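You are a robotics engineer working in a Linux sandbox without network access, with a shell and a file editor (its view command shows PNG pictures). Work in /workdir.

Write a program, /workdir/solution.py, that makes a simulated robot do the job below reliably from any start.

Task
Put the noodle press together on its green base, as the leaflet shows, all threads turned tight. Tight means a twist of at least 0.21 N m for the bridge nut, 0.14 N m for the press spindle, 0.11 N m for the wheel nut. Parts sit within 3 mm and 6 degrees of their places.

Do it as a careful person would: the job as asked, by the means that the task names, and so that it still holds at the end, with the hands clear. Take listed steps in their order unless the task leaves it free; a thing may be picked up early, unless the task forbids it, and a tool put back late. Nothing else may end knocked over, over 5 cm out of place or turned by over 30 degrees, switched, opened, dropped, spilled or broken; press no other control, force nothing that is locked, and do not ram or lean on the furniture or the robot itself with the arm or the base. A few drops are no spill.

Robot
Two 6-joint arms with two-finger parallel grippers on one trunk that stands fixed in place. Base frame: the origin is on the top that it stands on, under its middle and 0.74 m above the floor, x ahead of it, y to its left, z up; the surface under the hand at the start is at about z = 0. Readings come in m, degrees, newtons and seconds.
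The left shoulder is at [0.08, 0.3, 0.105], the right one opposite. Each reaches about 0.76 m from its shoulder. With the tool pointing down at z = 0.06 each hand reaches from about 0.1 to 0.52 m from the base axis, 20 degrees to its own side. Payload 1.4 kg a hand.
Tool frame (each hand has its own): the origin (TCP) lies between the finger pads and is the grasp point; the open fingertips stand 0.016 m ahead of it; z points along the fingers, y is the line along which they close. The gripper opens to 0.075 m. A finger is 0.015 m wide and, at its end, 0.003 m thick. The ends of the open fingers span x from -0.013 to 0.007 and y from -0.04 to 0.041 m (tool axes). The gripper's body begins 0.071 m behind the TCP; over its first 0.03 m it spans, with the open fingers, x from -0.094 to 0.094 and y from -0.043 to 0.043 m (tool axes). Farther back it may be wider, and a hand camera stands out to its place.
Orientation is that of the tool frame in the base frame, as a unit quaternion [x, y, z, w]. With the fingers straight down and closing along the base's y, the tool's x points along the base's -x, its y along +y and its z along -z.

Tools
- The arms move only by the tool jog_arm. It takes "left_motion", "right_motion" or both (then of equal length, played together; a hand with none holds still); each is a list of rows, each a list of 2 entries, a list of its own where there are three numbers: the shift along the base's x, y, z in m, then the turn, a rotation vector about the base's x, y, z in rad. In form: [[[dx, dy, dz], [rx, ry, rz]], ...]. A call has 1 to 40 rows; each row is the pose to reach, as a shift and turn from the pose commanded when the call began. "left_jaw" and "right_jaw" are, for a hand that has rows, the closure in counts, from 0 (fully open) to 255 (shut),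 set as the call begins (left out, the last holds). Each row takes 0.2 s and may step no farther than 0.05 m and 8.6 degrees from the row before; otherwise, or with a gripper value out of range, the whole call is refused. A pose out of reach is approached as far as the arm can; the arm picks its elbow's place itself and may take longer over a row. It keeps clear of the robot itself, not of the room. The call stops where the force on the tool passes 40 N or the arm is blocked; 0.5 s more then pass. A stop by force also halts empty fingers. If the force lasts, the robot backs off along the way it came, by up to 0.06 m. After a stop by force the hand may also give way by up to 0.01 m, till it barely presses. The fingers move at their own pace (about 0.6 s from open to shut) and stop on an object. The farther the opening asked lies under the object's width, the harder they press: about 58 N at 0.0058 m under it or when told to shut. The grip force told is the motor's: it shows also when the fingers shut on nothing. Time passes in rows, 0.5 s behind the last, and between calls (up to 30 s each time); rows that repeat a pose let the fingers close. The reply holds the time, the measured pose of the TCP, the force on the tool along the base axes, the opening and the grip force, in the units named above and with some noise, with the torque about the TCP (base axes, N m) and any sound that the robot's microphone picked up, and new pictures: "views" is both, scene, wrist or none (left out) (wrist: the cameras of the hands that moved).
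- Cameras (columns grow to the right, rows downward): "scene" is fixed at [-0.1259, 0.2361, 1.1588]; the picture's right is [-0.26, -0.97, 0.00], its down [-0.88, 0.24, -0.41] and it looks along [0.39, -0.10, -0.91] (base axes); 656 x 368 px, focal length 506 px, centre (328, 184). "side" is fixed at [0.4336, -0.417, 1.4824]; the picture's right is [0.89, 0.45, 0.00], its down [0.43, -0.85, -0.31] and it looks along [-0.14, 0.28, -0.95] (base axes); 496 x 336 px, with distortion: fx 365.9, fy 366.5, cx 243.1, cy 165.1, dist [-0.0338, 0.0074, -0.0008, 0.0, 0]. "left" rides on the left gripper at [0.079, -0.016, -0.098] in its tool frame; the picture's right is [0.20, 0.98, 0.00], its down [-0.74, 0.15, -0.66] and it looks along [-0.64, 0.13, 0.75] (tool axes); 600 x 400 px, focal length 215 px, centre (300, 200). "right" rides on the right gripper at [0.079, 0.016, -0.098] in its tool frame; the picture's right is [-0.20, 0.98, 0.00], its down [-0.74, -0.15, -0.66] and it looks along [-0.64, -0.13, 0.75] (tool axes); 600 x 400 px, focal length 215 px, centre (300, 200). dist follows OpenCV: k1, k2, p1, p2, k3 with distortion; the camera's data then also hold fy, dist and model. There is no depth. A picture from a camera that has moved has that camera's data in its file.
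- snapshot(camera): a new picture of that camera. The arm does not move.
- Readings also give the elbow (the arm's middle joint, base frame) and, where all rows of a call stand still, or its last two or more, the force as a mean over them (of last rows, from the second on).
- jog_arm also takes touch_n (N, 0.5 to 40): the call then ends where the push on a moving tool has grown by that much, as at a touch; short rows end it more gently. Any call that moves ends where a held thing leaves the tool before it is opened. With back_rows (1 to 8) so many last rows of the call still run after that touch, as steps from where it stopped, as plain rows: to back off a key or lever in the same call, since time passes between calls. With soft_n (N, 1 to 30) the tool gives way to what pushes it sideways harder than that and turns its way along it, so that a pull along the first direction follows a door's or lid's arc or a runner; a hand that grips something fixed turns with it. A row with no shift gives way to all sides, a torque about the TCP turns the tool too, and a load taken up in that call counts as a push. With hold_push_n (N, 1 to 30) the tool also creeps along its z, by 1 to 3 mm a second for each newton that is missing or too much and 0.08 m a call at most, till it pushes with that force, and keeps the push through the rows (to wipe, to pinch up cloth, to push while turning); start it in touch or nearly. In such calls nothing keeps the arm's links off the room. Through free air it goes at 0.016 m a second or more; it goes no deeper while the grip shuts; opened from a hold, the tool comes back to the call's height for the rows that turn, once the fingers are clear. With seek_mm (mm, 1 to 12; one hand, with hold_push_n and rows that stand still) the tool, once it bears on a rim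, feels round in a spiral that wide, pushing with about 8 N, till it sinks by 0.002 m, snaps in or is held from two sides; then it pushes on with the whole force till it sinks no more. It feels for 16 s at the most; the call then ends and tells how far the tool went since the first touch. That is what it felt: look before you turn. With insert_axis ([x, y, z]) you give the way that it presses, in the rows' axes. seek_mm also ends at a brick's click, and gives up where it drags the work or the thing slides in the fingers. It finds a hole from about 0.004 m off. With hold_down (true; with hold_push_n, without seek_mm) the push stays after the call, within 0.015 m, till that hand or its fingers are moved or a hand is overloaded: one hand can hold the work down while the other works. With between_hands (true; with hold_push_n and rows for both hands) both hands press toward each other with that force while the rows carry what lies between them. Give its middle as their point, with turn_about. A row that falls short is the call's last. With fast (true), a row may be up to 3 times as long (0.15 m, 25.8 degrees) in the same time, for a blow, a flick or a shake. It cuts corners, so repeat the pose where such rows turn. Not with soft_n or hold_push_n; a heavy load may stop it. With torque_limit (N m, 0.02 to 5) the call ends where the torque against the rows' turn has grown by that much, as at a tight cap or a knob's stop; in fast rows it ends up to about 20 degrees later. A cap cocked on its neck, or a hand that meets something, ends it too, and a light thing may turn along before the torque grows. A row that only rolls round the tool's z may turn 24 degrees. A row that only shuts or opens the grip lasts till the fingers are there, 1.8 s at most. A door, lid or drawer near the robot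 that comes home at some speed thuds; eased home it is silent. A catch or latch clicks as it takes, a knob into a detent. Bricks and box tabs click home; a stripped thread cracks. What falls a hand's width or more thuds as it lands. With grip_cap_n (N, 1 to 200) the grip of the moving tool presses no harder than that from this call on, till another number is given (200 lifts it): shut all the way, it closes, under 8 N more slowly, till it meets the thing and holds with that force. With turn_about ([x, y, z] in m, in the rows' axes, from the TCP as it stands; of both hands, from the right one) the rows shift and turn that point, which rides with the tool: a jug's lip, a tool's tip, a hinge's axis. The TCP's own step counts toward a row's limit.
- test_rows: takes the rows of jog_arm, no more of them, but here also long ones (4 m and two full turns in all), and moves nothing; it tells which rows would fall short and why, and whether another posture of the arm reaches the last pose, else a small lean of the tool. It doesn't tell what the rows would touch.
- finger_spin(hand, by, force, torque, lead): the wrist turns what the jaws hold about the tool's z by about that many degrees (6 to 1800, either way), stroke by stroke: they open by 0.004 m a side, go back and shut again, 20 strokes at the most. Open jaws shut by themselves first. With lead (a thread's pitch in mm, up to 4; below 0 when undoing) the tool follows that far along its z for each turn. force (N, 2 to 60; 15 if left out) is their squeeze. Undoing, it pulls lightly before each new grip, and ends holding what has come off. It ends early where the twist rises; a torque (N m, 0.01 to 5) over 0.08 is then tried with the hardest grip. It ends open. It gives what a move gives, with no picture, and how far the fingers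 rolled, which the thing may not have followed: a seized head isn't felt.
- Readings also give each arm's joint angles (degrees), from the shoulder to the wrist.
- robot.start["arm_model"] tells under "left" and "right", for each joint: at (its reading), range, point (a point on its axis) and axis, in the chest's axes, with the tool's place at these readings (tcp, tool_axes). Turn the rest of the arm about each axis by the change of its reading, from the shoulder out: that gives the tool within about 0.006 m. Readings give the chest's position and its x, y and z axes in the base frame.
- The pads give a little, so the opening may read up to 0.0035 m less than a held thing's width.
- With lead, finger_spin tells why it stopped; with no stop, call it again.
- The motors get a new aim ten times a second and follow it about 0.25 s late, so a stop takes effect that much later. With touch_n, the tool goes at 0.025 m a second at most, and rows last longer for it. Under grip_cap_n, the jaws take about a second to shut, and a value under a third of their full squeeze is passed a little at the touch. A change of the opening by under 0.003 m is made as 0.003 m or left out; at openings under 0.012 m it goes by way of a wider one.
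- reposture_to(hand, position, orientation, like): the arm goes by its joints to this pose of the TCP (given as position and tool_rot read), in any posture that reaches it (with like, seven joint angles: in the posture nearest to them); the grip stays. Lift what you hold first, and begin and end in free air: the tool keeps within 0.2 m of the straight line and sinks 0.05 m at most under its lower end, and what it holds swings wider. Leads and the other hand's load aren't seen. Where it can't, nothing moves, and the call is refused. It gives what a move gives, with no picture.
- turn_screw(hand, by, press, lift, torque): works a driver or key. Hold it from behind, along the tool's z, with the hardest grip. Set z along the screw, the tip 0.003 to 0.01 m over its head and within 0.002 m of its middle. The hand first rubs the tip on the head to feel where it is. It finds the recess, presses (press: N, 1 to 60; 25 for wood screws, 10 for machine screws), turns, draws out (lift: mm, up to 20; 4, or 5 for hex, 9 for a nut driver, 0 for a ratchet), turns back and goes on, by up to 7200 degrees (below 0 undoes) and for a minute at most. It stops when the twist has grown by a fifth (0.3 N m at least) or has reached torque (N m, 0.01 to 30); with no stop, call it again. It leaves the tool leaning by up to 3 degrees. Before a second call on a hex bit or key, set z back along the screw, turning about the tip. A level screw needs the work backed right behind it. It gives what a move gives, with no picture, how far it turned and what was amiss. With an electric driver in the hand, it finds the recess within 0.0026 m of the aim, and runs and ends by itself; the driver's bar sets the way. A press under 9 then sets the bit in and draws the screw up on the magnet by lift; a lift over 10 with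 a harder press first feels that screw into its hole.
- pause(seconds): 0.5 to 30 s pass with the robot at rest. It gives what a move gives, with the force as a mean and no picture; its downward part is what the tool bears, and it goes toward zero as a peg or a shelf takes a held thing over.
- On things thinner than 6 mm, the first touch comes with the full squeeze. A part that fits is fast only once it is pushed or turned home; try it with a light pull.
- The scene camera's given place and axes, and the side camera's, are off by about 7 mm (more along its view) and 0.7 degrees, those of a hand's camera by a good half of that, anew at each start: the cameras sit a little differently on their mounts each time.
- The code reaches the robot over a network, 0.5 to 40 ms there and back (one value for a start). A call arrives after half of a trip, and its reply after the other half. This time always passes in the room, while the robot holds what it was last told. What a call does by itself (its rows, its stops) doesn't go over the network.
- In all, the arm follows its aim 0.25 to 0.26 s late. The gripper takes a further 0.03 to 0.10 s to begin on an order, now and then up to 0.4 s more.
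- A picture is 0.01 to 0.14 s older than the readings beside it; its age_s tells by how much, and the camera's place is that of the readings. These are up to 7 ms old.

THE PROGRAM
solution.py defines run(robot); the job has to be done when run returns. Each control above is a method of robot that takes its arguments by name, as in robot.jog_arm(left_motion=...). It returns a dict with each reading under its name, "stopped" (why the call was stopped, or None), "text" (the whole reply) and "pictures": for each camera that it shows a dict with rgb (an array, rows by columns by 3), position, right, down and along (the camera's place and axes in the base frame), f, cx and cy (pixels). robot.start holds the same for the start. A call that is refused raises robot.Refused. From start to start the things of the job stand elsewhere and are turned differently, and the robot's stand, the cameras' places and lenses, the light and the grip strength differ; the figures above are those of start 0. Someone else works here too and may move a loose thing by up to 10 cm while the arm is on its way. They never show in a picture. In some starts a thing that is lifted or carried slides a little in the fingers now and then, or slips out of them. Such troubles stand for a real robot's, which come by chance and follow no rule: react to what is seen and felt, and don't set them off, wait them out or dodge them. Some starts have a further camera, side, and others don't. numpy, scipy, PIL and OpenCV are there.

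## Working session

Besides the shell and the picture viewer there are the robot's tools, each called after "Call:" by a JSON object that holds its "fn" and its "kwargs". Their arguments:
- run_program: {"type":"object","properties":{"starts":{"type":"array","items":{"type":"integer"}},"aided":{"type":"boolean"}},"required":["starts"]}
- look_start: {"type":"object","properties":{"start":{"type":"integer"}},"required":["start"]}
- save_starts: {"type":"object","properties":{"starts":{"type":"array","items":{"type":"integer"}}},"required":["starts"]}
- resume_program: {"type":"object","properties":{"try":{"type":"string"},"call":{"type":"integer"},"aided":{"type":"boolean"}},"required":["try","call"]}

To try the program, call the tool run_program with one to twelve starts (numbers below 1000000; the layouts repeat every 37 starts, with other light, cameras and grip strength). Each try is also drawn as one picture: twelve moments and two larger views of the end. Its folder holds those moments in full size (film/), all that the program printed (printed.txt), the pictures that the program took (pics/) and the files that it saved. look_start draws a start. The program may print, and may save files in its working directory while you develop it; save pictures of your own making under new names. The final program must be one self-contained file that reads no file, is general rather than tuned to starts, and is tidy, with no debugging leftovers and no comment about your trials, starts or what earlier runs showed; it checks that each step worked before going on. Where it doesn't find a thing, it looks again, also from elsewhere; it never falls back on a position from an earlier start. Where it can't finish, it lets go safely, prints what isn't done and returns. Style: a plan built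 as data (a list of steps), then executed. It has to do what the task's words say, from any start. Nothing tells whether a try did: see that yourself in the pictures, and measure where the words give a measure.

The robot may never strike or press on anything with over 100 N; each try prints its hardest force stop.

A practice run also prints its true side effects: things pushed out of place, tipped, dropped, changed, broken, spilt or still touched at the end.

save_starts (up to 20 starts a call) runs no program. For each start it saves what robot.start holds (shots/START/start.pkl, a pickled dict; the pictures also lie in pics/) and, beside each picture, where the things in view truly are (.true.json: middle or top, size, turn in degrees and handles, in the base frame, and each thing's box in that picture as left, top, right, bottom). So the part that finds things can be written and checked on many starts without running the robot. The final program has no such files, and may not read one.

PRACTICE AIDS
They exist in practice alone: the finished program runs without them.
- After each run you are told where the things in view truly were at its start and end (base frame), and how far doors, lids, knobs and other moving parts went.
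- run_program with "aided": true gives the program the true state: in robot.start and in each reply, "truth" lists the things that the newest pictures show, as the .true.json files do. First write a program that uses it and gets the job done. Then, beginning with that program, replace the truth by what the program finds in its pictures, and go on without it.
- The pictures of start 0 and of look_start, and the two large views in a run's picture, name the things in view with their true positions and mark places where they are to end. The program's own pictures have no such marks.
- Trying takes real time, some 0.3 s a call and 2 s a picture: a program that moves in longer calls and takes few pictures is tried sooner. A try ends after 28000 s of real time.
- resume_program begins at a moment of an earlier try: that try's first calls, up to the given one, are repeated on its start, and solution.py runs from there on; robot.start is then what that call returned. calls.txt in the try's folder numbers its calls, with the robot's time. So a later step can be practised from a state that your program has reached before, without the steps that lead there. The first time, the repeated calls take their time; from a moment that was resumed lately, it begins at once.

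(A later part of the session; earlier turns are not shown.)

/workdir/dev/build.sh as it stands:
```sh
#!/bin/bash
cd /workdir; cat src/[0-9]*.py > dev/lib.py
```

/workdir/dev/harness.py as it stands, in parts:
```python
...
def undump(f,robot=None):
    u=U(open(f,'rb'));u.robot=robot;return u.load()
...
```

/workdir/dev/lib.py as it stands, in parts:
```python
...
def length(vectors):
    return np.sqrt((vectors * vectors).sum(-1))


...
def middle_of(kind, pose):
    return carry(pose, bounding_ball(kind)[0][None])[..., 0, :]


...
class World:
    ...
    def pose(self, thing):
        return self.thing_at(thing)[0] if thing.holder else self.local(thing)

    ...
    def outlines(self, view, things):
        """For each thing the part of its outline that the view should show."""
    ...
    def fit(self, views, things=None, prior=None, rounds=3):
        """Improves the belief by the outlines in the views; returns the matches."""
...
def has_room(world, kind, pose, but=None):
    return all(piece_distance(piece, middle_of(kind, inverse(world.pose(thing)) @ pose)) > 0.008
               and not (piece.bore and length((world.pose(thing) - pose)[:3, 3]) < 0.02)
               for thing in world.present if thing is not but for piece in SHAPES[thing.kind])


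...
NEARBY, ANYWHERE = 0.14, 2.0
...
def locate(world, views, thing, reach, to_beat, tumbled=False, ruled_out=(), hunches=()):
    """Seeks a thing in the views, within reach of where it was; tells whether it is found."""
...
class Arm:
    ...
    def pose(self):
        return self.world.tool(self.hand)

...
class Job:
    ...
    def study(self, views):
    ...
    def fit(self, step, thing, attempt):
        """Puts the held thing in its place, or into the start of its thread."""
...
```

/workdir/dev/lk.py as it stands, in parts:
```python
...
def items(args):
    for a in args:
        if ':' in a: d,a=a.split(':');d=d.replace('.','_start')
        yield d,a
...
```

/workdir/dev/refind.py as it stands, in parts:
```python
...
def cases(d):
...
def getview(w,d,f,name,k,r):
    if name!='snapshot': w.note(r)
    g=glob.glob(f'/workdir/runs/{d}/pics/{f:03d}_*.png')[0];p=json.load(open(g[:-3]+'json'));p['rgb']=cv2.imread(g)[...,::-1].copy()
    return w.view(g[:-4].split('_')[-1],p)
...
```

```bash
cd /workdir; cat src/30_vision.py
```

```text
# ---------------------------------------------------------------- pictures

def camera_mount(hand):
    side = SIDE[hand]
    axes = np.array([[0.203 * side, 0.9792, 0.0005], [-0.738, 0.153 * side, -0.657], [-0.6434, 0.133 * side, 0.754]])
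    return make_pose([0.0787, -0.0162 * side, -0.0977], Rotation.from_matrix(axes.T).as_matrix())


def sample(image, pixels, mode=cv2.INTER_LINEAR):
    """Values of an image at an array (n x m x 2) of picture coordinates."""
    pixels = (pixels - 0.5).astype(np.float32)
    return cv2.remap(image, pixels[..., 0], pixels[..., 1], mode, borderMode=cv2.BORDER_REPLICATE)


UNPAINTED = {"steel", "rim", "hole"}


def likeness(colour, rgb):
    """How much (0 to 1) colours look like a material; the table is about (1, 1, 1)."""
    red, green, blue = rgb[..., 0], rgb[..., 1], rgb[..., 2]
    warmth, verdure = (red - blue) / (red + 0.1), (green - red) / (green + 0.1)
    if colour == "green":
        return ramp(verdure, 0.14, 0.26) * ramp((green - blue) / (green + 0.1), 0.0, 0.08)
    if colour == "dark":
        return ramp(np.maximum(red, green), 0.62, 0.42) * ramp(warmth, 0.35, 0.2) * ramp(verdure, 0.24, 0.14)
    hue = (green - blue) / np.maximum(red - blue, 0.02)
    if colour == "red":
        return ramp(warmth, 0.25, 0.42) * ramp(hue, 0.3, 0.18)
    if colour == "wood":
        return ramp(warmth, 0.2, 0.34) * ramp(hue, 0.2, 0.32) * ramp(hue, 0.68, 0.56)
    return ramp(warmth, 0.25, 0.45) * ramp(hue, 0.46, 0.6)


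class View:
    """One picture, with what the arms read when it was taken."""

    def __init__(self, camera, picture, stances):
        self.camera, self.stances = camera, stances
        self.raw = np.asarray(picture["rgb"])
        self.focal = np.array([picture["f"], picture.get("fy", picture["f"])])
        self.centre = np.array([picture["cx"], picture["cy"]])
        self.bulge = picture["dist"][:2] if "dist" in picture else (0.0, 0.0)
        self.size = np.array(self.raw.shape[1::-1])
        self.rgb = self.open = None

    def develop(self, white):
        self.rgb = self.raw.astype(np.float32) / np.float32(white)

    def project(self, points):
        """Picture coordinates of points in the camera's frame."""
        flat = np.clip(points[..., :2] / np.maximum(points[..., 2:], 0.005), -20, 20)
        square = np.minimum((flat * flat).sum(-1, keepdims=True), 1.5)
        return flat * (1 + square * (self.bulge[0] + square * self.bulge[1])) * self.focal + self.centre

    def rays(self, pixels):
        flat = (pixels - self.centre) / self.focal
        square = (flat * flat).sum(-1, keepdims=True)
        flat = flat / (1 + square * (self.bulge[0] + square * self.bulge[1]))
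        return unit(np.concatenate([flat, np.ones_like(square)], -1))

    def mask_gripper(self, mount):
        """Notes which pixels show the room, not the camera's own gripper."""
        hidden = np.zeros(self.raw.shape[:2], np.uint8)
        if mount is not None:
            for slide, corners in GRIPPER_BLOCKS:
                points = on_gripper(self.camera, corners, slide, self.stances[self.camera].opening)
                pixels = self.project(carry(inverse(mount), points))
                cv2.fillConvexPoly(hidden, cv2.convexHull(pixels.astype(np.int32)), 1)
        hidden[[0, -1]] = hidden[:, [0, -1]] = 1
        self.open = cv2.distanceTransform(1 - hidden, cv2.DIST_L2, 3)

    def is_open(self, pixels, margin=3.0):
        column, row = np.moveaxis(np.clip(pixels, 0, self.size - 1).astype(int), -1, 0)
        return self.open[row, column] > margin

    def edge_scores(self, pixels, normals, colours, reach, scale=0.0):
        """Along each normal: the offsets, how well an outline fits at each, and the contrast."""
        offsets = np.arange(-reach - 3, reach + 3.1, 0.5)
        line = pixels[:, None] + normals[:, None] * offsets[:, None]
        aside = normals[:, None, ::-1] * [0.8, -0.8]
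        rgb = (sample(self.rgb, line - aside) + sample(self.rgb, line) + sample(self.rgb, line + aside)) / 3
        contrast = 2 * length(gaussian_filter1d(rgb, 1.2, axis=1, order=1))[:, 6:-6]
        score = contrast / (contrast + 0.1)
        for colour in set(colours) - {"steel"}:
            rows = colours == colour
            if colour in ("gripper", "hole"):
                grey = rgb[rows].mean(-1)
                score[rows] *= grey[:, 9:-3] > grey[:, 3:-9]
            elif colour == "rim":
                half = int(np.clip(2.5 + 2.5 * MM * scale, 3, 6))
                grey = gaussian_filter1d(rgb[rows].mean(-1), half / 4, axis=1)
                rises = [grey - np.roll(grey, by, 1) for by in (half, -half)]
                ridge = np.maximum(0.2 * sum(rises) + 0.6 * np.minimum(*rises), 0)
                contrast[rows] = (ridge + 0.2 * np.abs(rises[0] - rises[1]))[:, 6:-6]
                score[rows] = contrast[rows] / (contrast[rows] + 0.05)
            else:
                like = likeness(colour, rgb[rows])
                score[rows] *= (0.55 + 0.45 * np.maximum(like[:, 3:-9], like[:, 1:-11])) * (1 - 0.8 * like[:, 11:-1])
        return offsets[6:-6], score, contrast


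# ---------------------------------------------------------------- what is believed, and how surely

class Belief:
    """A joint Gaussian over named blocks of unknowns."""

    def __init__(self):
        self.index, self.mean, self.cov = {}, np.zeros(0), np.zeros((0, 0))

    def __getitem__(self, key):
        return self.mean[self.index[key]]

    def put(self, key, spread, slope=None):
        """(Re)starts a block at zero: slope times the present errors, plus noise of its own."""
        noise = np.diag(np.square(spread)) if np.ndim(spread) == 1 else spread
        count = len(self.mean)
        slope = np.zeros((len(noise), count)) if slope is None else slope
        shared = slope @ self.cov
        self.cov = np.block([[self.cov, shared.T], [shared, shared @ slope.T + noise]])
        self.mean = np.r_[self.mean, np.zeros(len(noise))]
        self.index[key] = np.arange(count, len(self.mean))
        self.drop()

    def observe(self, slope, miss, spread):
        """Takes in that some quantities, which now exceed their measured values by miss, move by this slope."""
        shared = slope @ self.cov
        gain = np.linalg.solve(shared @ slope.T + np.diag(np.square(spread * np.ones(len(miss)))), shared).T
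        self.mean, self.cov = self.mean - gain @ miss, self.cov - gain @ shared

    def copy(self):
        twin = Belief()
        twin.index, twin.mean, twin.cov = dict(self.index), self.mean.copy(), self.cov.copy()
        return twin

    def drop(self, *keys):
        for key in keys:
            self.index.pop(key, None)
        kept = np.sort(np.concatenate(list(self.index.values())))
        self.mean, self.cov = self.mean[kept], self.cov[np.ix_(kept, kept)]
        self.index = {key: np.searchsorted(kept, rows) for key, rows in self.index.items()}


@dataclass(eq=False)
class Stance:
    """One resting posture of an arm."""
    hand: str
    q: np.ndarray
    opening: float


@dataclass(eq=False)
class Thing:
    """A thing whose pose is its anchor, in the base frame or its holder's, plus a believed error."""
    kind: str
    anchor: np.ndarray
    holder: str = None
    fitted: bool = False
    lost: bool = False


Outline = namedtuple("Outline", "points pixels normals colours")
Match = namedtuple("Match", "view thing points normals targets weights")

# An arm's errors: joint offsets, skew of the tool, skew of the whole arm, sag per metre of lever.
ARM_SPREAD = np.r_[np.array([0.4, 0.7, 0.3, 3.2, 1.9, 3.4]) * DEG, spread_of(0.6, 0.15), spread_of(3, 0.7),
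                   np.array([0.7, 0.7, 2, 2]) * DEG]
MOUNT_SPREAD = np.r_[2.7 * MM, 2.7 * MM, 4.7 * MM, np.full(3, 0.25 * DEG)]
STANCE_SPREAD = np.full(6, 0.08 * DEG)


def levers(links):
    """The levers on which the gripper's weight acts at the four middle joints."""
    body = carry(links[-1], np.array([[-0.03, 0, -0.1]]))[..., 0, :]
    return np.stack([np.cross(body - links[i][..., :3, 3], links[i][..., :3, JOINT_AXES[i]])[..., 2]
                     for i in range(1, 5)], -1)


def working_pose(hand):
    return shift(0.4, 0.3 * SIDE[hand], 0.1) @ turn(1, np.pi)


def arm_doubt(hand):
    """Covariance of an arm's errors; they nearly cancel in the tool's position at its working pose."""
    pose = working_pose(hand)
    mix = np.eye(len(ARM_SPREAD))
    moves = np.linalg.solve(twists(np.eye(3), pose[:3, 3]), joint_twists(link_poses(hand, solve_joints(hand, pose))))
    mix[12:15, :6] = -moves[:3]
    return mix * ARM_SPREAD**2 @ mix.T


def arm_skews(hand, error):
    pivot = shift(*working_pose(hand)[:3, 3])
    return nudged(pivot, error[..., 12:18]) @ inverse(pivot), nudged(np.eye(4), error[..., 6:12])


def joint_errors(hand, q, error):
    return error[..., :6] + (error[..., 18:] * levers(link_poses(hand, q))) @ np.eye(6)[1:5]


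def true_links(hand, q, error):
    """True poses of the links and the tool, given the joints' readings and the arm's errors."""
    whole, tool = arm_skews(hand, error)
    links = [whole @ link for link in link_poses(hand, q + joint_errors(hand, q, error))]
    return links[:6] + [links[6] @ tool]


def true_joints(hand, pose, error):
    """The joints' readings at which the tool truly has the pose."""
    whole, tool = arm_skews(hand, error)
    q = solve_joints(hand, inverse(whole) @ pose @ inverse(tool))
    return q - joint_errors(hand, q - error[:6], error)


class World:
    """The things, the arms' errors and the cameras' mounts, all estimated together from outlines."""

    def __init__(self):
        self.belief, self.things, self.stances = Belief(), [], {}
        self.mounts = {hand: camera_mount(hand) for hand in SIDE}
        self.white, self.kept = {}, []
        for hand in SIDE:
            self.belief.put(("arm", hand), arm_doubt(hand))
            self.belief.put(("mount", hand), MOUNT_SPREAD)
            self.add("foot plate", shift(*arm_root(hand)[:2]), spread_of(1, 1))
        self.add("mast foot", np.eye(4), spread_of(1, 1))

    def note(self, reply):
        """Takes in the arms' readings.  Earlier stances are forgotten unless a kept view needs them."""
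        for hand in SIDE:
            new, old = Stance(hand, read_joints(hand, reply), reply[hand + "_gripper_width"]), self.stances.get(hand)
            slope, kept = np.zeros((6, len(self.belief.mean))), 0.0
            if old:
                kept = 0.98 * np.exp(-length(new.q - old.q) / 0.5)
                slope[:, self.belief.index[old]] = kept * np.eye(6)
            error = slope @ self.belief.mean
            self.belief.put(new, STANCE_SPREAD * np.sqrt(1 - kept**2), slope)
            self.belief.mean[self.belief.index[new]] = error
            self.stances = {**self.stances, hand: new}
        needed = {stance for owner in [self, *self.kept] for stance in owner.stances.values()}
        self.belief.drop(*[key for key in self.belief.index if isinstance(key, Stance) and key not in needed])

    def add(self, kind, pose, spread):
        thing = Thing(kind, pose)
        self.things.append(thing)
        self.belief.put(thing, spread)
        return thing

    def put(self, thing, pose, spread, on=None):
        """Starts afresh with the thing's pose; it shares the errors of a thing that it rests on."""
        thing.anchor = pose
        self.belief.put(thing, spread, on and np.linalg.solve(twists(np.eye(3), pose[:3, 3]), self.thing_at(on)[1]))

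    def lose(self, thing):
        """From now on the thing's pose only tells over which spot of the table it was last."""
        self.hand_over(thing, None, spread_of(1, 1))
        thing.anchor[2, 3] = 0
        thing.lost, thing.fitted = True, False

    @property
    def present(self):
        return [thing for thing in self.things if not thing.lost]

    def the(self, kind):
        return next(thing for thing in self.things if thing.kind == kind)

    def hand_over(self, thing, holder, spread):
        """From now on the thing rides with this hand, or stands still."""
        (pose, slope), (frame, frame_slope) = self.thing_at(thing), self.frame_at(self.stances.get(holder))
        thing.anchor, thing.holder = inverse(frame) @ pose, holder
        self.belief.put(thing, spread, np.linalg.solve(twists(frame[:3, :3], pose[:3, 3]), slope - frame_slope))

    def pinch(self, thing, points):
        """Takes in that these points of a held thing lie midway between the pads."""
        pose, slope = self.local(thing), np.zeros((len(points), len(self.belief.mean)))
        placed, across = carry(pose, points), np.tile([0.0, 1, 0], (len(points), 1))
        slope[:, self.belief.index[thing]] = np.c_[across, np.cross(placed - pose[:3, 3], across)]
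        self.belief.observe(slope, placed[:, 1], 0.3 * MM)

    def loosen(self, thing, spread, pivot=None):
        """Allows for a small unseen motion of the thing, about its origin or a pivot (in its parent's frame)."""
        mix = twists(np.eye(3), np.zeros(3) if pivot is None else pivot - self.local(thing)[:3, 3])
        self.belief.cov[np.ix_(self.belief.index[thing], self.belief.index[thing])] += mix * spread**2 @ mix.T

    # Each of the next methods gives a pose and how it moves with the unknowns (6 x n).

    def arm_at(self, hand, q):
        """Where the tool truly is when the joints read q."""
        error, columns = self.belief["arm", hand], self.belief.index["arm", hand]
        links = true_links(hand, q, error)
        pose, axes = links[-1], joint_twists(links)
        slope = np.zeros((6, len(self.belief.mean)))
        slope[:, columns] = np.c_[axes, twists(pose[:3, :3], pose[:3, 3]),
                                  twists(np.eye(3), working_pose(hand)[:3, 3] + error[12:15]), axes[:, 1:5] * levers(links)]
        return pose, slope

    def tool_at(self, stance):
        pose, slope = self.arm_at(stance.hand, stance.q + self.belief[stance])
        slope[:, self.belief.index[stance]] = slope[:, self.belief.index["arm", stance.hand][:6]]
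        return pose, slope

    def camera_at(self, view):
        pose, slope = self.frame_at(view.stances.get(view.camera))
        pose = pose @ self.mount(view.camera)
        slope[:, self.belief.index["mount", view.camera]] = twists(pose[:3, :3], pose[:3, 3])
        return pose, slope

    def thing_at(self, thing, stances=None):
        frame, slope = self.frame_at((stances or self.stances).get(thing.holder))
        pose = frame @ self.local(thing)
        slope[:, self.belief.index[thing]] = twists(frame[:3, :3], pose[:3, 3])
        return pose, slope

    def frame_at(self, stance):
        return self.tool_at(stance) if stance else (np.eye(4), np.zeros((6, len(self.belief.mean))))

    def mount(self, camera):
        return self.mounts[camera] @ nudged(np.eye(4), self.belief["mount", camera])

    def local(self, thing):
        return nudged(thing.anchor, self.belief[thing])

    def pose(self, thing):
        return self.thing_at(thing)[0] if thing.holder else self.local(thing)

    def tool(self, hand):
        return self.tool_at(self.stances[hand])[0]

    def view(self, camera, picture):
        """Prepares a picture: its colours are scaled so that the table is white."""
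        if camera not in self.mounts:
            axes = np.array([picture["right"], picture["down"], picture["along"]]).T
            self.mounts[camera] = make_pose(picture["position"], Rotation.from_matrix(axes).as_matrix())
            self.belief.put(("mount", camera), 1.8 * MOUNT_SPREAD)
        view = View(camera, picture, self.stances)
        view.mask_gripper(self.mount(camera) if camera in SIDE else None)
        pose = self.camera_at(view)[0]
        pixels = np.mgrid[4:view.size[0]:8, 4:view.size[1]:8].reshape(2, -1).T
        rays = view.rays(pixels) @ pose[:3, :3].T
        spots = pose[:3, 3] - rays * pose[2, 3] / np.minimum(rays[:, 2:], -1e-3)
        rgb = cv2.blur(view.raw, (3, 3))[pixels[:, 1], pixels[:, 0]].astype(float)
        plain = (rgb.min(1) > 0.72 * rgb.max(1)) & (rgb[:, 1] < 1.12 * rgb[:, 0]) & (rgb.max(1) < 248) & (rgb.min(1) > 60)
        table = rgb[plain & view.is_open(pixels, 12) & (length(spots[:, :2] - [0.33, 0]) < 0.6)]
        if len(table) > 100 or camera not in self.white:
            self.white[camera] = np.median(table if len(table) else rgb, 0)
        view.develop(self.white[camera])
        return view

    def outlines(self, view, things):
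        """For each thing the part of its outline that the view should show."""
        camera = self.camera_at(view)[0]
        eye, seen = camera[:3, 3], inverse(camera)
        poses = {thing: self.thing_at(thing, view.stances)[0] for thing in dict.fromkeys([*self.present, *things])}
        eyes = {thing: carry(inverse(pose), eye[None])[0] for thing, pose in poses.items()}
        ways = np.array([middle_of(thing.kind, pose) - eye for thing, pose in poses.items()])
        spans = np.array([bounding_ball(thing.kind)[1] for thing in poses]) / length(ways)
        spans = np.where(spans < 1, np.arcsin(np.minimum(spans, 1)), np.pi)
        crossing = dict(zip(poses, np.arccos(np.clip(unit(ways) @ unit(ways).T, -1, 1)) < spans + spans[:, None]))
        robot, outlines = self.robot_balls(view), {}
        for thing in [thing for thing in things if colour_of(thing.kind)]:
            pieces = SHAPES[thing.kind]
            pixel = max(length(eyes[thing] - 2 * bounding_ball(thing.kind)[0]), 0.05) / view.focal[0]
            contours = [piece_contour(piece, eyes[thing], 3 * pixel) for piece in pieces]
            points, facing = (np.vstack(values) for values in zip(*contours))
            colours = np.repeat([piece.colour for piece in pieces], [len(contour[0]) for contour in contours])
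            placed = carry(poses[thing], points)
            beside = placed + facing @ poses[thing][:3, :3].T * 1.5 * length(placed - eye)[:, None] / view.focal[0]
            pixels = view.project(carry(seen, placed))
            shown = (carry(seen, placed)[:, 2] > 0.02) & view.is_open(pixels) & ~balls_hide(robot, eye, placed)
            for other in compress(poses, crossing[thing] & shown.any()):
                local = carry(inverse(poses[other]), beside)
                for piece in SHAPES[other.kind]:
                    alike = (colours == piece.colour) & (piece.colour not in UNPAINTED)
                    if other is not thing or piece.colour != "rim":
                        shown &= piece_entry(piece, eyes[other], local) >= np.where(alike, np.inf, 1)
            if shown.sum() >= 5:
                along = view.project(carry(seen, placed + 1e-4 * unit(np.cross(beside - placed, placed - eye)))) - pixels
                normals = unit(along)[:, ::-1] * [-1, 1]
                outlines[thing] = Outline(*(values[shown] for values in (points, pixels, normals, colours)))
        return outlines

    def robot_balls(self, view):
        balls = [MAST_BALLS[:3]]
        for hand, stance in view.stances.items():
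            balls += [foot_balls(hand), arm_balls(link_poses(hand, stance.q))]
            if hand != view.camera:
                balls.append(place_balls(self.tool_at(stance)[0], hand_balls(hand, stance.opening)))
        return np.vstack(balls)

    def pixel_slopes(self, view, camera, points, normals):
        """How far points (base frame) move along picture normals for a motion against the camera."""
        seen = carry(inverse(camera), points)
        depth, scaled = np.maximum(seen[:, 2:], 0.005), normals * view.focal
        pull = np.c_[scaled / depth, -(scaled * seen[:, :2]).sum(1, keepdims=True) / depth**2] @ camera[:3, :3].T
        return view.project(seen), np.c_[pull, np.cross(points, pull)]

    def match(self, view, thing, outline):
        """Finds the outline in the picture: first as a whole, then point by point."""
        points, pixels, normals, colours = outline
        (camera, camera_slope), (pose, slope) = self.camera_at(view), self.thing_at(thing, view.stances)
        placed, relative = carry(pose, points), (slope - camera_slope) @ self.belief.cov @ (slope - camera_slope).T
        moves = self.pixel_slopes(view, camera, np.tile(placed.mean(0), (2, 1)), np.eye(2))[1]
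        doubt = moves @ relative @ moves.T + np.eye(2) * 0.7**2
        reach = int(np.clip(3 * np.sqrt(np.linalg.eigvalsh(doubt)[1]), 2, 30))
        apart = self.pixel_slopes(view, camera, placed, normals)[1] - normals @ moves
        scale = view.focal[0] / carry(inverse(camera), placed)[:, 2]
        slack = np.hypot(0.9, np.where(colours == "rim", 1.2, 0.3) * MM * scale)
        width = np.minimum(np.hypot(1.5 * slack, 1.5 * np.sqrt((apart @ relative * apart).sum(1).clip(0))), 6)
        offsets, score, contrast = view.edge_scores(pixels, normals, colours, reach + int(2 * width.max()), np.median(scale))
        shifts = np.mgrid[-reach:reach + 1, -reach:reach + 1].reshape(2, -1).T
        shifts = shifts[length(shifts) <= reach]
        columns = np.rint(2 * (shifts @ normals.T - offsets[0])).astype(int)
        total = maximum_filter1d(score, 1 + 2 * int(np.median(width) - 1), 1)[np.arange(len(score)), columns].mean(1)
        best = shifts[np.argmax(total - 0.012 * (shifts @ np.linalg.inv(doubt) * shifts).sum(1))]
        found, weights = nearest_edges(offsets, score, contrast, normals @ best, width[:, None])
        return Match(view, thing, points, normals / slack[:, None], ((pixels * normals).sum(1) + found) / slack, weights)

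    def misfit(self, match, camera=None):
        """A match's distances (px) from the believed outline, and their slopes."""
        camera, camera_slope = camera or self.camera_at(match.view)
        pose, slope = (self.thing_at(match.thing, match.view.stances) if match.thing
                       else self.tool_at(match.view.stances[match.view.camera]))
        pixels, pull = self.pixel_slopes(match.view, camera, carry(pose, match.points), match.normals)
        return (pixels * match.normals).sum(1) - match.targets, pull, slope - camera_slope

    def adjust(self, prior, matches, softness):
        """Sets the belief to the prior (mean, information) improved by the matches."""
        for width in (3 * softness, 1.5 * softness, softness):
            information, push = prior[1].copy(), prior[1] @ (self.belief.mean - prior[0])
            cameras = {view: self.camera_at(view) for view in {match.view for match in matches}}
            for match in matches:
                miss, pull, slope = self.misfit(match, cameras[match.view])
                weights = match.weights / (1 + (miss / width) ** 2) ** 2 / 0.35**2
                # A whole outline may be seen a little shifted or swollen.
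                terms = np.c_[pull, miss, match.normals, np.ones(len(miss))]
                sums = terms.T @ (terms * weights[:, None])
                sums = sums[:7, :7] - sums[:7, 7:] @ np.linalg.solve(sums[7:, 7:] + np.eye(3) / 0.15**2, sums[7:, :7])
                used = np.flatnonzero(np.abs(slope).sum(0))
                information[np.ix_(used, used)] += slope[:, used].T @ sums[:6, :6] @ slope[:, used]
                push += slope.T @ sums[:6, 6]
            factor = cho_factor(information)
            self.belief.mean = self.belief.mean - cho_solve(factor, push)
        self.belief.cov = cho_solve(factor, np.eye(len(push)))

    def prior(self):
        return self.belief.mean.copy(), cho_solve(cho_factor(self.belief.cov), np.eye(len(self.belief.mean)))

    def support(self, match):
        """How well (0 to 1) an outline was found where it is now believed to be."""
        return float(((np.abs(self.misfit(match)[0]) < 1.0) * np.sqrt(match.weights)).mean())

    def supports(self, matches):
        """For each thing that showed well enough to tell, its support over all views."""
        sums = {}
        for match in matches:
            sums[match.thing] = sums.get(match.thing, 0) + min(len(match.points), 40) * np.array([self.support(match), 1])
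        return {thing: found / count for thing, (found, count) in sums.items() if count >= 12}

    def fit(self, views, things=None, prior=None, rounds=3):
        """Improves the belief by the outlines in the views; returns the matches."""
        prior = prior or self.prior()
        for left in range(rounds)[::-1]:
            matches = [self.match(view, thing, outline)
                       for view in views for thing, outline in self.outlines(view, things or self.present).items()]
            good = [match for match in matches if (np.sqrt(match.weights).mean() if left else self.support(match)) > 0.35]
            self.adjust(prior, good, 1.0 + 1.0 * left)
        return matches

    def try_poses(self, views, thing, poses, spread, to_beat):
        """Puts the thing at the pose (in its parent's frame) that fits the views best, if one beats that support.

        Of poses that fit about equally well it takes the first.
        """
        before, best = self.belief, (to_beat, self.belief, thing.anchor)
        for pose in poses:
            self.belief = before.copy()
            self.put(thing, pose, spread)
            support = self.supports(self.fit(views, [thing])).get(thing, 0)
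            if support > best[0]:
                best = support + 0.03, self.belief, pose
        _, self.belief, thing.anchor = best
        return self.belief is not before

    def fit_mount(self, views):
        """Finds how a hand's camera sits on its gripper from the gripper's outline."""
        hand, prior = views[0].camera, self.prior()
        points, tangents = gripper_contour(hand, views[0].stances[hand].opening)

        def outline():
            seen = inverse(self.mount(hand))
            pixels = views[0].project(carry(seen, points))
            return pixels, unit(views[0].project(carry(seen, points + 1e-4 * tangents)) - pixels)[:, ::-1] * [-1, 1]

        trials = np.mgrid[-10:10.1:1, -10:10.1:1, -16:16.1:1.6].reshape(3, -1).T * MM
        pixels = views[0].project(carry(inverse(self.mounts[hand]), points) - trials[:, None])
        shade = cv2.GaussianBlur(np.mean([np.log(view.rgb.mean(2) + 0.1) for view in views], 0), (0, 0), 2)
        rise = (sample(np.dstack(np.gradient(shade)[::-1]), pixels) * outline()[1]).sum(2)
        self.belief.mean[self.belief.index["mount", hand][:3]] = trials[np.clip(rise, -0.02, 0.06).mean(1).argmax()]
        for reach in (4, 3, 2):
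            pixels, normals = outline()
            scores = [view.edge_scores(pixels, normals, np.full(len(points), "gripper"), reach) for view in views]
            offsets, score, contrast = (np.mean(values, 0) for values in zip(*scores))
            found, weights = nearest_edges(offsets, score, contrast, np.zeros(len(points)), reach)
            self.adjust(prior, [Match(views[0], None, points, normals, (pixels * normals).sum(1) + found, weights)], reach / 3)
        for view in views:
            view.mask_gripper(self.mount(hand))


def balls_hide(balls, eye, points):
    centres = balls[:, :3] - eye
    along = unit(points - eye) @ centres.T
    return ((along > 0) & (along < length(points - eye)[:, None])
            & (length(centres) ** 2 - along**2 < balls[:, 3] ** 2)).any(1)


def nearest_edges(offsets, score, contrast, expected, width):
    """For each row the best edge near the expected offset, and its weight (0: none)."""
    peak = np.zeros(score.shape, bool)
    peak[:, 1:-1] = (contrast[:, 1:-1] > contrast[:, :-2]) & (contrast[:, 1:-1] >= contrast[:, 2:])
    merit = score * peak * np.exp(-0.5 * ((offsets - expected[:, None]) / width) ** 2)
    rows, best = np.arange(len(score)), np.clip(merit.argmax(1), 1, len(offsets) - 2)
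    before, at, after = (contrast[rows, best + i] for i in (-1, 0, 1))
    fine = np.clip(0.25 * (before - after) / np.minimum(before - 2 * at + after, -1e-9), -0.5, 0.5)
    return offsets[best] + fine, np.where(merit[rows, best] > 0.15, ramp(score[rows, best], 0.25, 0.7), 0)
```

```bash
cd /workdir/dev; export OMP_NUM_THREADS=1; cat > t24.py <<'E'
from refind import *
import lib
c=[c for c in cases('028_start10') if c[1]==762][0]
d,a,P,old=c;j=undump(f'/workdir/runs/{d}/state{a:04d}.pkl');w=j.world;t=j.wanted;w.kept=[];kind=t.kind;j.robot=None
k=max(i for i,p in enumerate(P) if p[2]=='snapshot')+1
for i,(f,n,name,kw,r) in enumerate(P):
    if i==k: w.kept=[]
    v=getview(w,d,f,name,kw,r);w.kept.append(v)
    if i<2: j.study([v])
    elif i==k-1: w.fit(w.kept[2:]);print(locate(w,w.kept,t,ANYWHERE,.5,True),w.pose(t).round(3))
    elif i>=k:
        print(f,n,'before',t.lost,middle_of(kind,w.pose(t)).round(4))
        s=j.study([v]);print({x.kind:round(y,2) for x,y in s.items()},t.lost,middle_of(kind,w.pose(t)).round(4),has_room(w,kind,w.pose(t),t))
        print([(x.kind,middle_of(x.kind,w.pose(x)).round(3)) for x in w.present if length(middle_of(x.kind,w.pose(x))-middle_of(kind,w.pose(t)))<0.1])
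        print([(x['name'],x['centre']) for x in r['truth'] if length(x['centre']-middle_of(kind,w.pose(t)))<0.1])
        o=w.outlines(v,[t]+w.present);im=cv2.resize(v.raw,None,fx=2,fy=2)
        for x,oo in o.items():
            for p in oo.pixels: cv2.circle(im,tuple(np.int32(p*2)),1,(255,0,0) if x is t else (0,0,255),-1)
        cv2.imwrite(f'/workdir/v/b{i-k}.png',im[...,::-1])
cv2.imwrite('/workdir/v/a.png',np.hstack([cv2.imread(f'/workdir/v/b{i}.png')[100:700,250:950] for i in (0,1)]))
E
python t24.py
```

```text
True [[ 0.999  0.     0.041  0.441]
 [ 0.041 -0.    -0.999 -0.01 ]
 [-0.     1.    -0.     0.012]
 [ 0.     0.     0.     1.   ]]
862 804 before False [ 0.442  -0.0374  0.0116]
{'base': np.float64(0.77), 'short pillar': np.float64(0.23), 'tall pillar': np.float64(0.94), 'dough barrel': np.float64(0.69), 'bridge nut': np.float64(0.99), 'press spindle': np.float64(0.01)} False [ 0.442  -0.0374  0.0116] True
[('short pillar', array([ 0.442, -0.037,  0.012]))]
[('short pillar', [0.443, -0.038, 0.011]), ('press spindle', [0.493, -0.019, 0.013])]
865 807 before False [ 0.442  -0.0374  0.0116]
{'base': np.float64(0.74), 'press bridge': np.float64(0.56), 'barrel yoke': np.float64(0.71), 'short pillar': np.float64(0.27), 'wheel nut': np.float64(0.97), 'hand wheel': np.float64(0.56), 'tall pillar': np.float64(0.99), 'noodle sieve': np.float64(0.27), 'drip pan': np.float64(0.56)} False [ 0.442  -0.0374  0.0116] True
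[('short pillar', array([ 0.442, -0.037,  0.012]))]
[('short pillar', [0.443, -0.038, 0.011]), ('press spindle', [0.493, -0.019, 0.013])]
```

View /workdir/v/a.png

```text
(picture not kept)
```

```bash
cd /workdir/dev; export OMP_NUM_THREADS=1; cat ed.py; cat surveys.py | head -30; cat harness.py; cat exp.py
```

```text
import os;os.chdir('/workdir')
def edit(f,*pairs):
    import glob
    f=glob.glob(f'src/{f}*')[0] if f.isdigit() else f;s=open(f).read()
    for a,b in pairs:
        if isinstance(a,tuple): i=s.index(a[0]);j=s.index(a[1],i) if a[1] else len(s);s=s[:i]+b+s[j:]
        else: assert s.count(a)==1,(f,a,s.count(a));s=s.replace(a,b)
    open(f,'w').write(s);os.system('bash dev/build.sh')
from harness import *
from tv import load,draw,grid,truth
import glob
def raw(d):
    if d.startswith('006'):
        w=World()
        for n,c,r in load('006',int(d[9:])):
            if not r['pictures']: continue
            if 'time' in r: w.note(r)
            for c,p in r['pictures'].items(): w.kept.append(w.view(c,p))
        return w,w.kept
    j,V=loadviews(f'/workdir/runs/{d}/survey.pkl');j.world.kept=V;return j.world,V
def mapped(d):
    f=f'/workdir/cache/{d}.pkl'
    if not os.path.exists(f):
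        w,V=raw(d);map_table(w,V);find_leaflet(w,V,[x for x in w.things if x.kind=='base'][0]);j=Job.__new__(Job);j.world=w;dumpviews(j,V,f)
    j,V=loadviews(f);j.world.kept=V;return j.world,V
SETS=[f'006_start{s}' for s in range(2,12)]+[f'015_start{s}' for s in range(4)]
def dist(d,kind,P): return min([length(np.array(t['centre'][:2])-carry(P,bounding_ball(kind)[0][None])[0,:2]) for t in truth(int(d[9:])%37) if t['name']==kind]+[9])
import pickle, sys, os, time, io, traceback
import lib
from lib import *
np.set_printoptions(suppress=True,linewidth=200)
Job.wanted=None;Job.views=[]
class Rec:
    def __init__(s,robot,n=0): s.robot=robot;s.n=n;s.log=[];s.start=robot.start;s.Refused=robot.Refused;s.truth=robot.start.get('truth');s.last=robot.start
    def __getattr__(s,name):
        if name.startswith('__'): raise AttributeError(name)
        def call(**k):
            t=time.time();r=getattr(s.robot,name)(**k);s.n+=1;r['wall']=(t,time.time()-t)
            if r.get('pictures') and 'truth' in r: s.truth=r['truth']
            if 'time' in r: s.last=r
            if name=='jog_arm' and extra(r) and not r['pictures']: note(s.n,'!!',extra(r)[:200])
            with open('log.pkl','ab') as f: pickle.dump((s.n,name,k,{a:b for a,b in r.items() if a!='pictures'}),f)
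            return r
        return call
class P(pickle.Pickler):
    def persistent_id(s,o): return 'robot' if isinstance(o,Rec) or (isinstance(o,type) and o.__name__=='Refused') else None
class U(pickle.Unpickler):
    robot=None
    def persistent_load(s,i): return s.robot
def dump(o,f):
    with open(f,'wb') as g: P(g).dump(o)
def undump(f,robot=None):
    u=U(open(f,'rb'));u.robot=robot;return u.load()
def readlog(d):
    f=open(f'/workdir/runs/{d}/log.pkl','rb');o=[]
    while True:
        try:o.append(pickle.load(f))
        except EOFError: return o
def note(*a):
    with open('notes.txt','a') as f: print(*a,file=f)
def mm(v): return (np.asarray(v)*1000).round(1)
def six(s): return np.r_[s[:3]*1000,s[3:]/DEG].round(1)
def slim(v):
    import copy
    u=copy.copy(v);u.white=np.float32(v.raw.reshape(-1,3).max(0)/v.rgb.reshape(-1,3).max(0));u.rgb=u.open=None;return u
def fat(w,v):
    v.develop(v.white);v.mask_gripper(w.mount(v.camera) if v.camera in SIDE else None);return v
def dumpviews(s,views,name):
    k=s.world.kept,getattr(s,'views',[]);s.world.kept=s.views=[];dump((s,[slim(v) for v in views]),name);s.world.kept,s.views=k
def loadviews(f):
    j,V=undump(f);return j,[fat(j.world,v) for v in V]
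def wrap_method(cls,name,after=None,before=None):
    old=getattr(cls,name)
    def new(s,*a,**k):
        if before: before(s,*a)
        r=old(s,*a,**k)
        if after: after(s,r,*a)
        return r
    setattr(cls,name,new)
def say(b,tag):
    arm=b.arm;r=arm.reply;h=arm.hand
    note(arm.robot.n,tag,mm(b.offset),round(b.swung/DEG),r[h+'_force'],r[h+'_torque'][2],mm(r[h+'_gripper_width']),r[h+'_finger_force'])
def tilt(hold): return round(np.degrees(np.arccos(-hold.pose[2,2]))*-np.sign(hold.pose[2,0]+1e-9))
def trace():
    lib.print=lambda *a:note('TROUBLE',*a)
    old=Job.study
    def study(s,views):
        n=s.robot.n;dumpviews(s,views,f'look{n:04d}.pkl');f=getattr(s,'focus',None);b=f and s.world.local(f);A={t:(t.anchor,s.world.local(t)) for t in s.world.things}
        r=old(s,views);M=[(t.kind,mm((s.world.local(t)-A[t][1])[:2,3]).tolist()) for t in A if t is not f and length((s.world.local(t)-A[t][1])[:3,3])>0.006]
        note(n,'look',''.join(v.camera[0] for v in views),'sup %.2f'%r.get(f,-1),'base %.2f'%r.get(s.world.the('base'),-1),f and six(step_between(b,s.world.local(f))),'ALT' if f and A[f][0] is not f.anchor else '',*(['OTHERS',M] if M else []))
        return r
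    Job.study=study
    om=lib.map_table
    def mt(w,V):
        j=Job.__new__(Job);j.world=w;dumpviews(j,V,'survey.pkl');return om(w,V)
    lib.map_table=mt
    wrap_method(Job,'survey',lambda s,r:(note('lost',[t.kind for t in s.world.things if t.lost]),save(s,'survey')))
    wrap_method(Job,'do',lambda s,r,step:(note('PLACED',step.kind,[t for t in tr(s,step.kind) if t[2][0]>0.01]),save(s,'done %d'%PLAN.index(step))),lambda s,step:note('STEP',PLAN.index(step),step.kind))
    for m in ('take','fit','screw'): wrap_method(Job,m,None,lambda s,step,thing,*a:setattr(s,'focus',thing))
    wrap_method(Job,'screw',None,lambda s,*a:save(s,'screw'))
    wrap_method(Job,'find',lambda s,r,t:note(s.robot.n,'FOUND',middle_of(t.kind,s.world.pose(t)).round(3),s.world.pose(t)[:3,2].round(2),tr(s,t.kind)),lambda s,t:(note(s.robot.n,'FIND'),save(s,'find')))
    wrap_method(Job,'pick',lambda s,r,t,x:save(s,'picked %.1f'%mm(s.arms[x.hand].opening)),lambda s,t,x:note(s.robot.n,'choose',x.hand,tilt(x.hold),'' if x.goal is None else x.goal[:2,3].round(2)))
    wrap_method(Berth,'insert',lambda b,r,*a:say(b,'inserted'))
    wrap_method(Berth,'key',lambda b,r:say(b,'keyed'))
    wrap_method(Berth,'start_thread',lambda b,r:say(b,'pulled'))
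    wrap_method(Berth,'tighten',lambda b,r,*a:say(b,'TIGHT %.0f'%(r/DEG)),lambda b,*a:note('stroke',b.arm.hand,tilt(b.arm.hold),round(b.stroke/DEG)))
    wrap_method(Berth,'swing',lambda b,r,a,e,*x:a==0 and -e<b.stroke and note(b.arm.robot.n,'twist %.2f'%b.arm.read('torque')[2],b.arm.read('finger_force')))
    wrap_method(Berth,'feel',lambda b,r:say(b,'FELT %s'%mm(b.heights)),lambda b:say(b,'FEEL %s'%mm(b.heights)))
    wrap_method(Berth,'withdraw',lambda b,r:say(b,'WITHDRAWN %s'%r))
    wrap_method(Job,'tow',None,lambda s,t,x:note(s.robot.n,'TOW',x.hand,s.world.pose(t)[:2,3].round(3),x.goal[:2,3].round(3)))
    wrap_method(Job,'find_on_base',lambda s,r,st,t:note(s.robot.n,'ON BASE',not t.lost,t.fitted,s.world.pose(t)[:3,3].round(3),tr(s,t.kind)))
    omv=lib.mark_vote
    def mv(*a): r=omv(*a);note('vote %.1f'%r);return r
    lib.mark_vote=mv
    ob=lib.follow_base
    def fb(w,*a): r=ob(w,*a);note('BASE SOUGHT',mm(r),w.pose(w.the('base'))[:2,3].round(3));return r
    lib.follow_base=fb
def save(job,tag):
    k=job.views;job.views=[];dump(job,f'state{job.robot.n:04d}.pkl');job.views=k;note(job.robot.n,'STATE',tag,'t=%.0f'%job.robot.last['time'])
def resume(robot,d,n):
    r=Rec(robot,n);job=undump(f'/workdir/runs/{d}/state{n:04d}.pkl',r);job.mishaps=Trouble,robot.Refused,ValueError;trace();return job
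def tr(job,kind):
    return [(t['centre'],t['tilt'],t['foot_top_z'],t['yaw']) for t in (job.robot.truth or []) if t['name']==kind]
def extra(r):
    return ' | '.join(l for l in r['text'].split('\n') if not l.startswith(('time','left_','right_','chest','left joints','right joints','stops so far')))
def guarded(f):
    def run(robot):
        try: f(robot)
        except Exception: note(traceback.format_exc()[-900:])
    return run
from harness import *
@guarded
def whole(robot):
    trace();lib.run(Rec(robot));note('END')
class Seat: pass
def drop(job,thing,rnd,to):
    arm=job.arms[thing.holder];w=job.world
    q1=mirrored(arm.hand,PARK);way=arm.space().way(arm.aim,arm.joints(Berth(arm,thing,to.copy,.03,False).tool(0.2)))
    q=np.vstack([paced(arm.hand,np.linspace(a,b,40),0.8) for a,b in zip(way,way[1:])]);k=min(rnd.integers(0,6),len(q)-3)
    if k>0: arm.follow(q[:k])
    arm.held=None;at=w.pose(thing)[:3,3];arm.follow(q[k:k+3],opening=min(arm.opening+0.006,.075));w.lose(thing);note(job.robot.n,'DROPPED from',at.round(2))
def drops(table):
  @guarded
  def run(robot):
    trace();job=Job(Rec(robot));job.survey();s=int(os.getcwd().split('start')[-1]);w=job.world;rnd=np.random.default_rng(s)
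    for i in table(s):
        step=PLAN[i]._replace(on='base');note('STEP',i,step.kind)
        C=[t for t in w.things if t.kind==step.kind];thing=C[rnd.integers(len(C))];job.wanted=thing;job.ruled_out=[];job.failed_grips=[];job.spent_spots=[];dropped=False
        for k in range(5):
            try:
                if not thing.holder: job.take(step,thing)
                if not dropped: dropped=True;drop(job,thing,rnd,job.seat_pose(step));job.find(thing);abs(w.pose(thing)[2,2])<.5 and rnd.random()<.5 and job.tow(thing,Chooser(w,thing).roll(w.pose(thing),job.allowed));job.take(step,thing)
                note('TAKEN');job.set_down(job.arms[thing.holder]);note('RESULT',tr(job,step.kind));break
            except job.mishaps as t: note('TROUBLE',t)
        job.leave()
    note('END')
  return run
```

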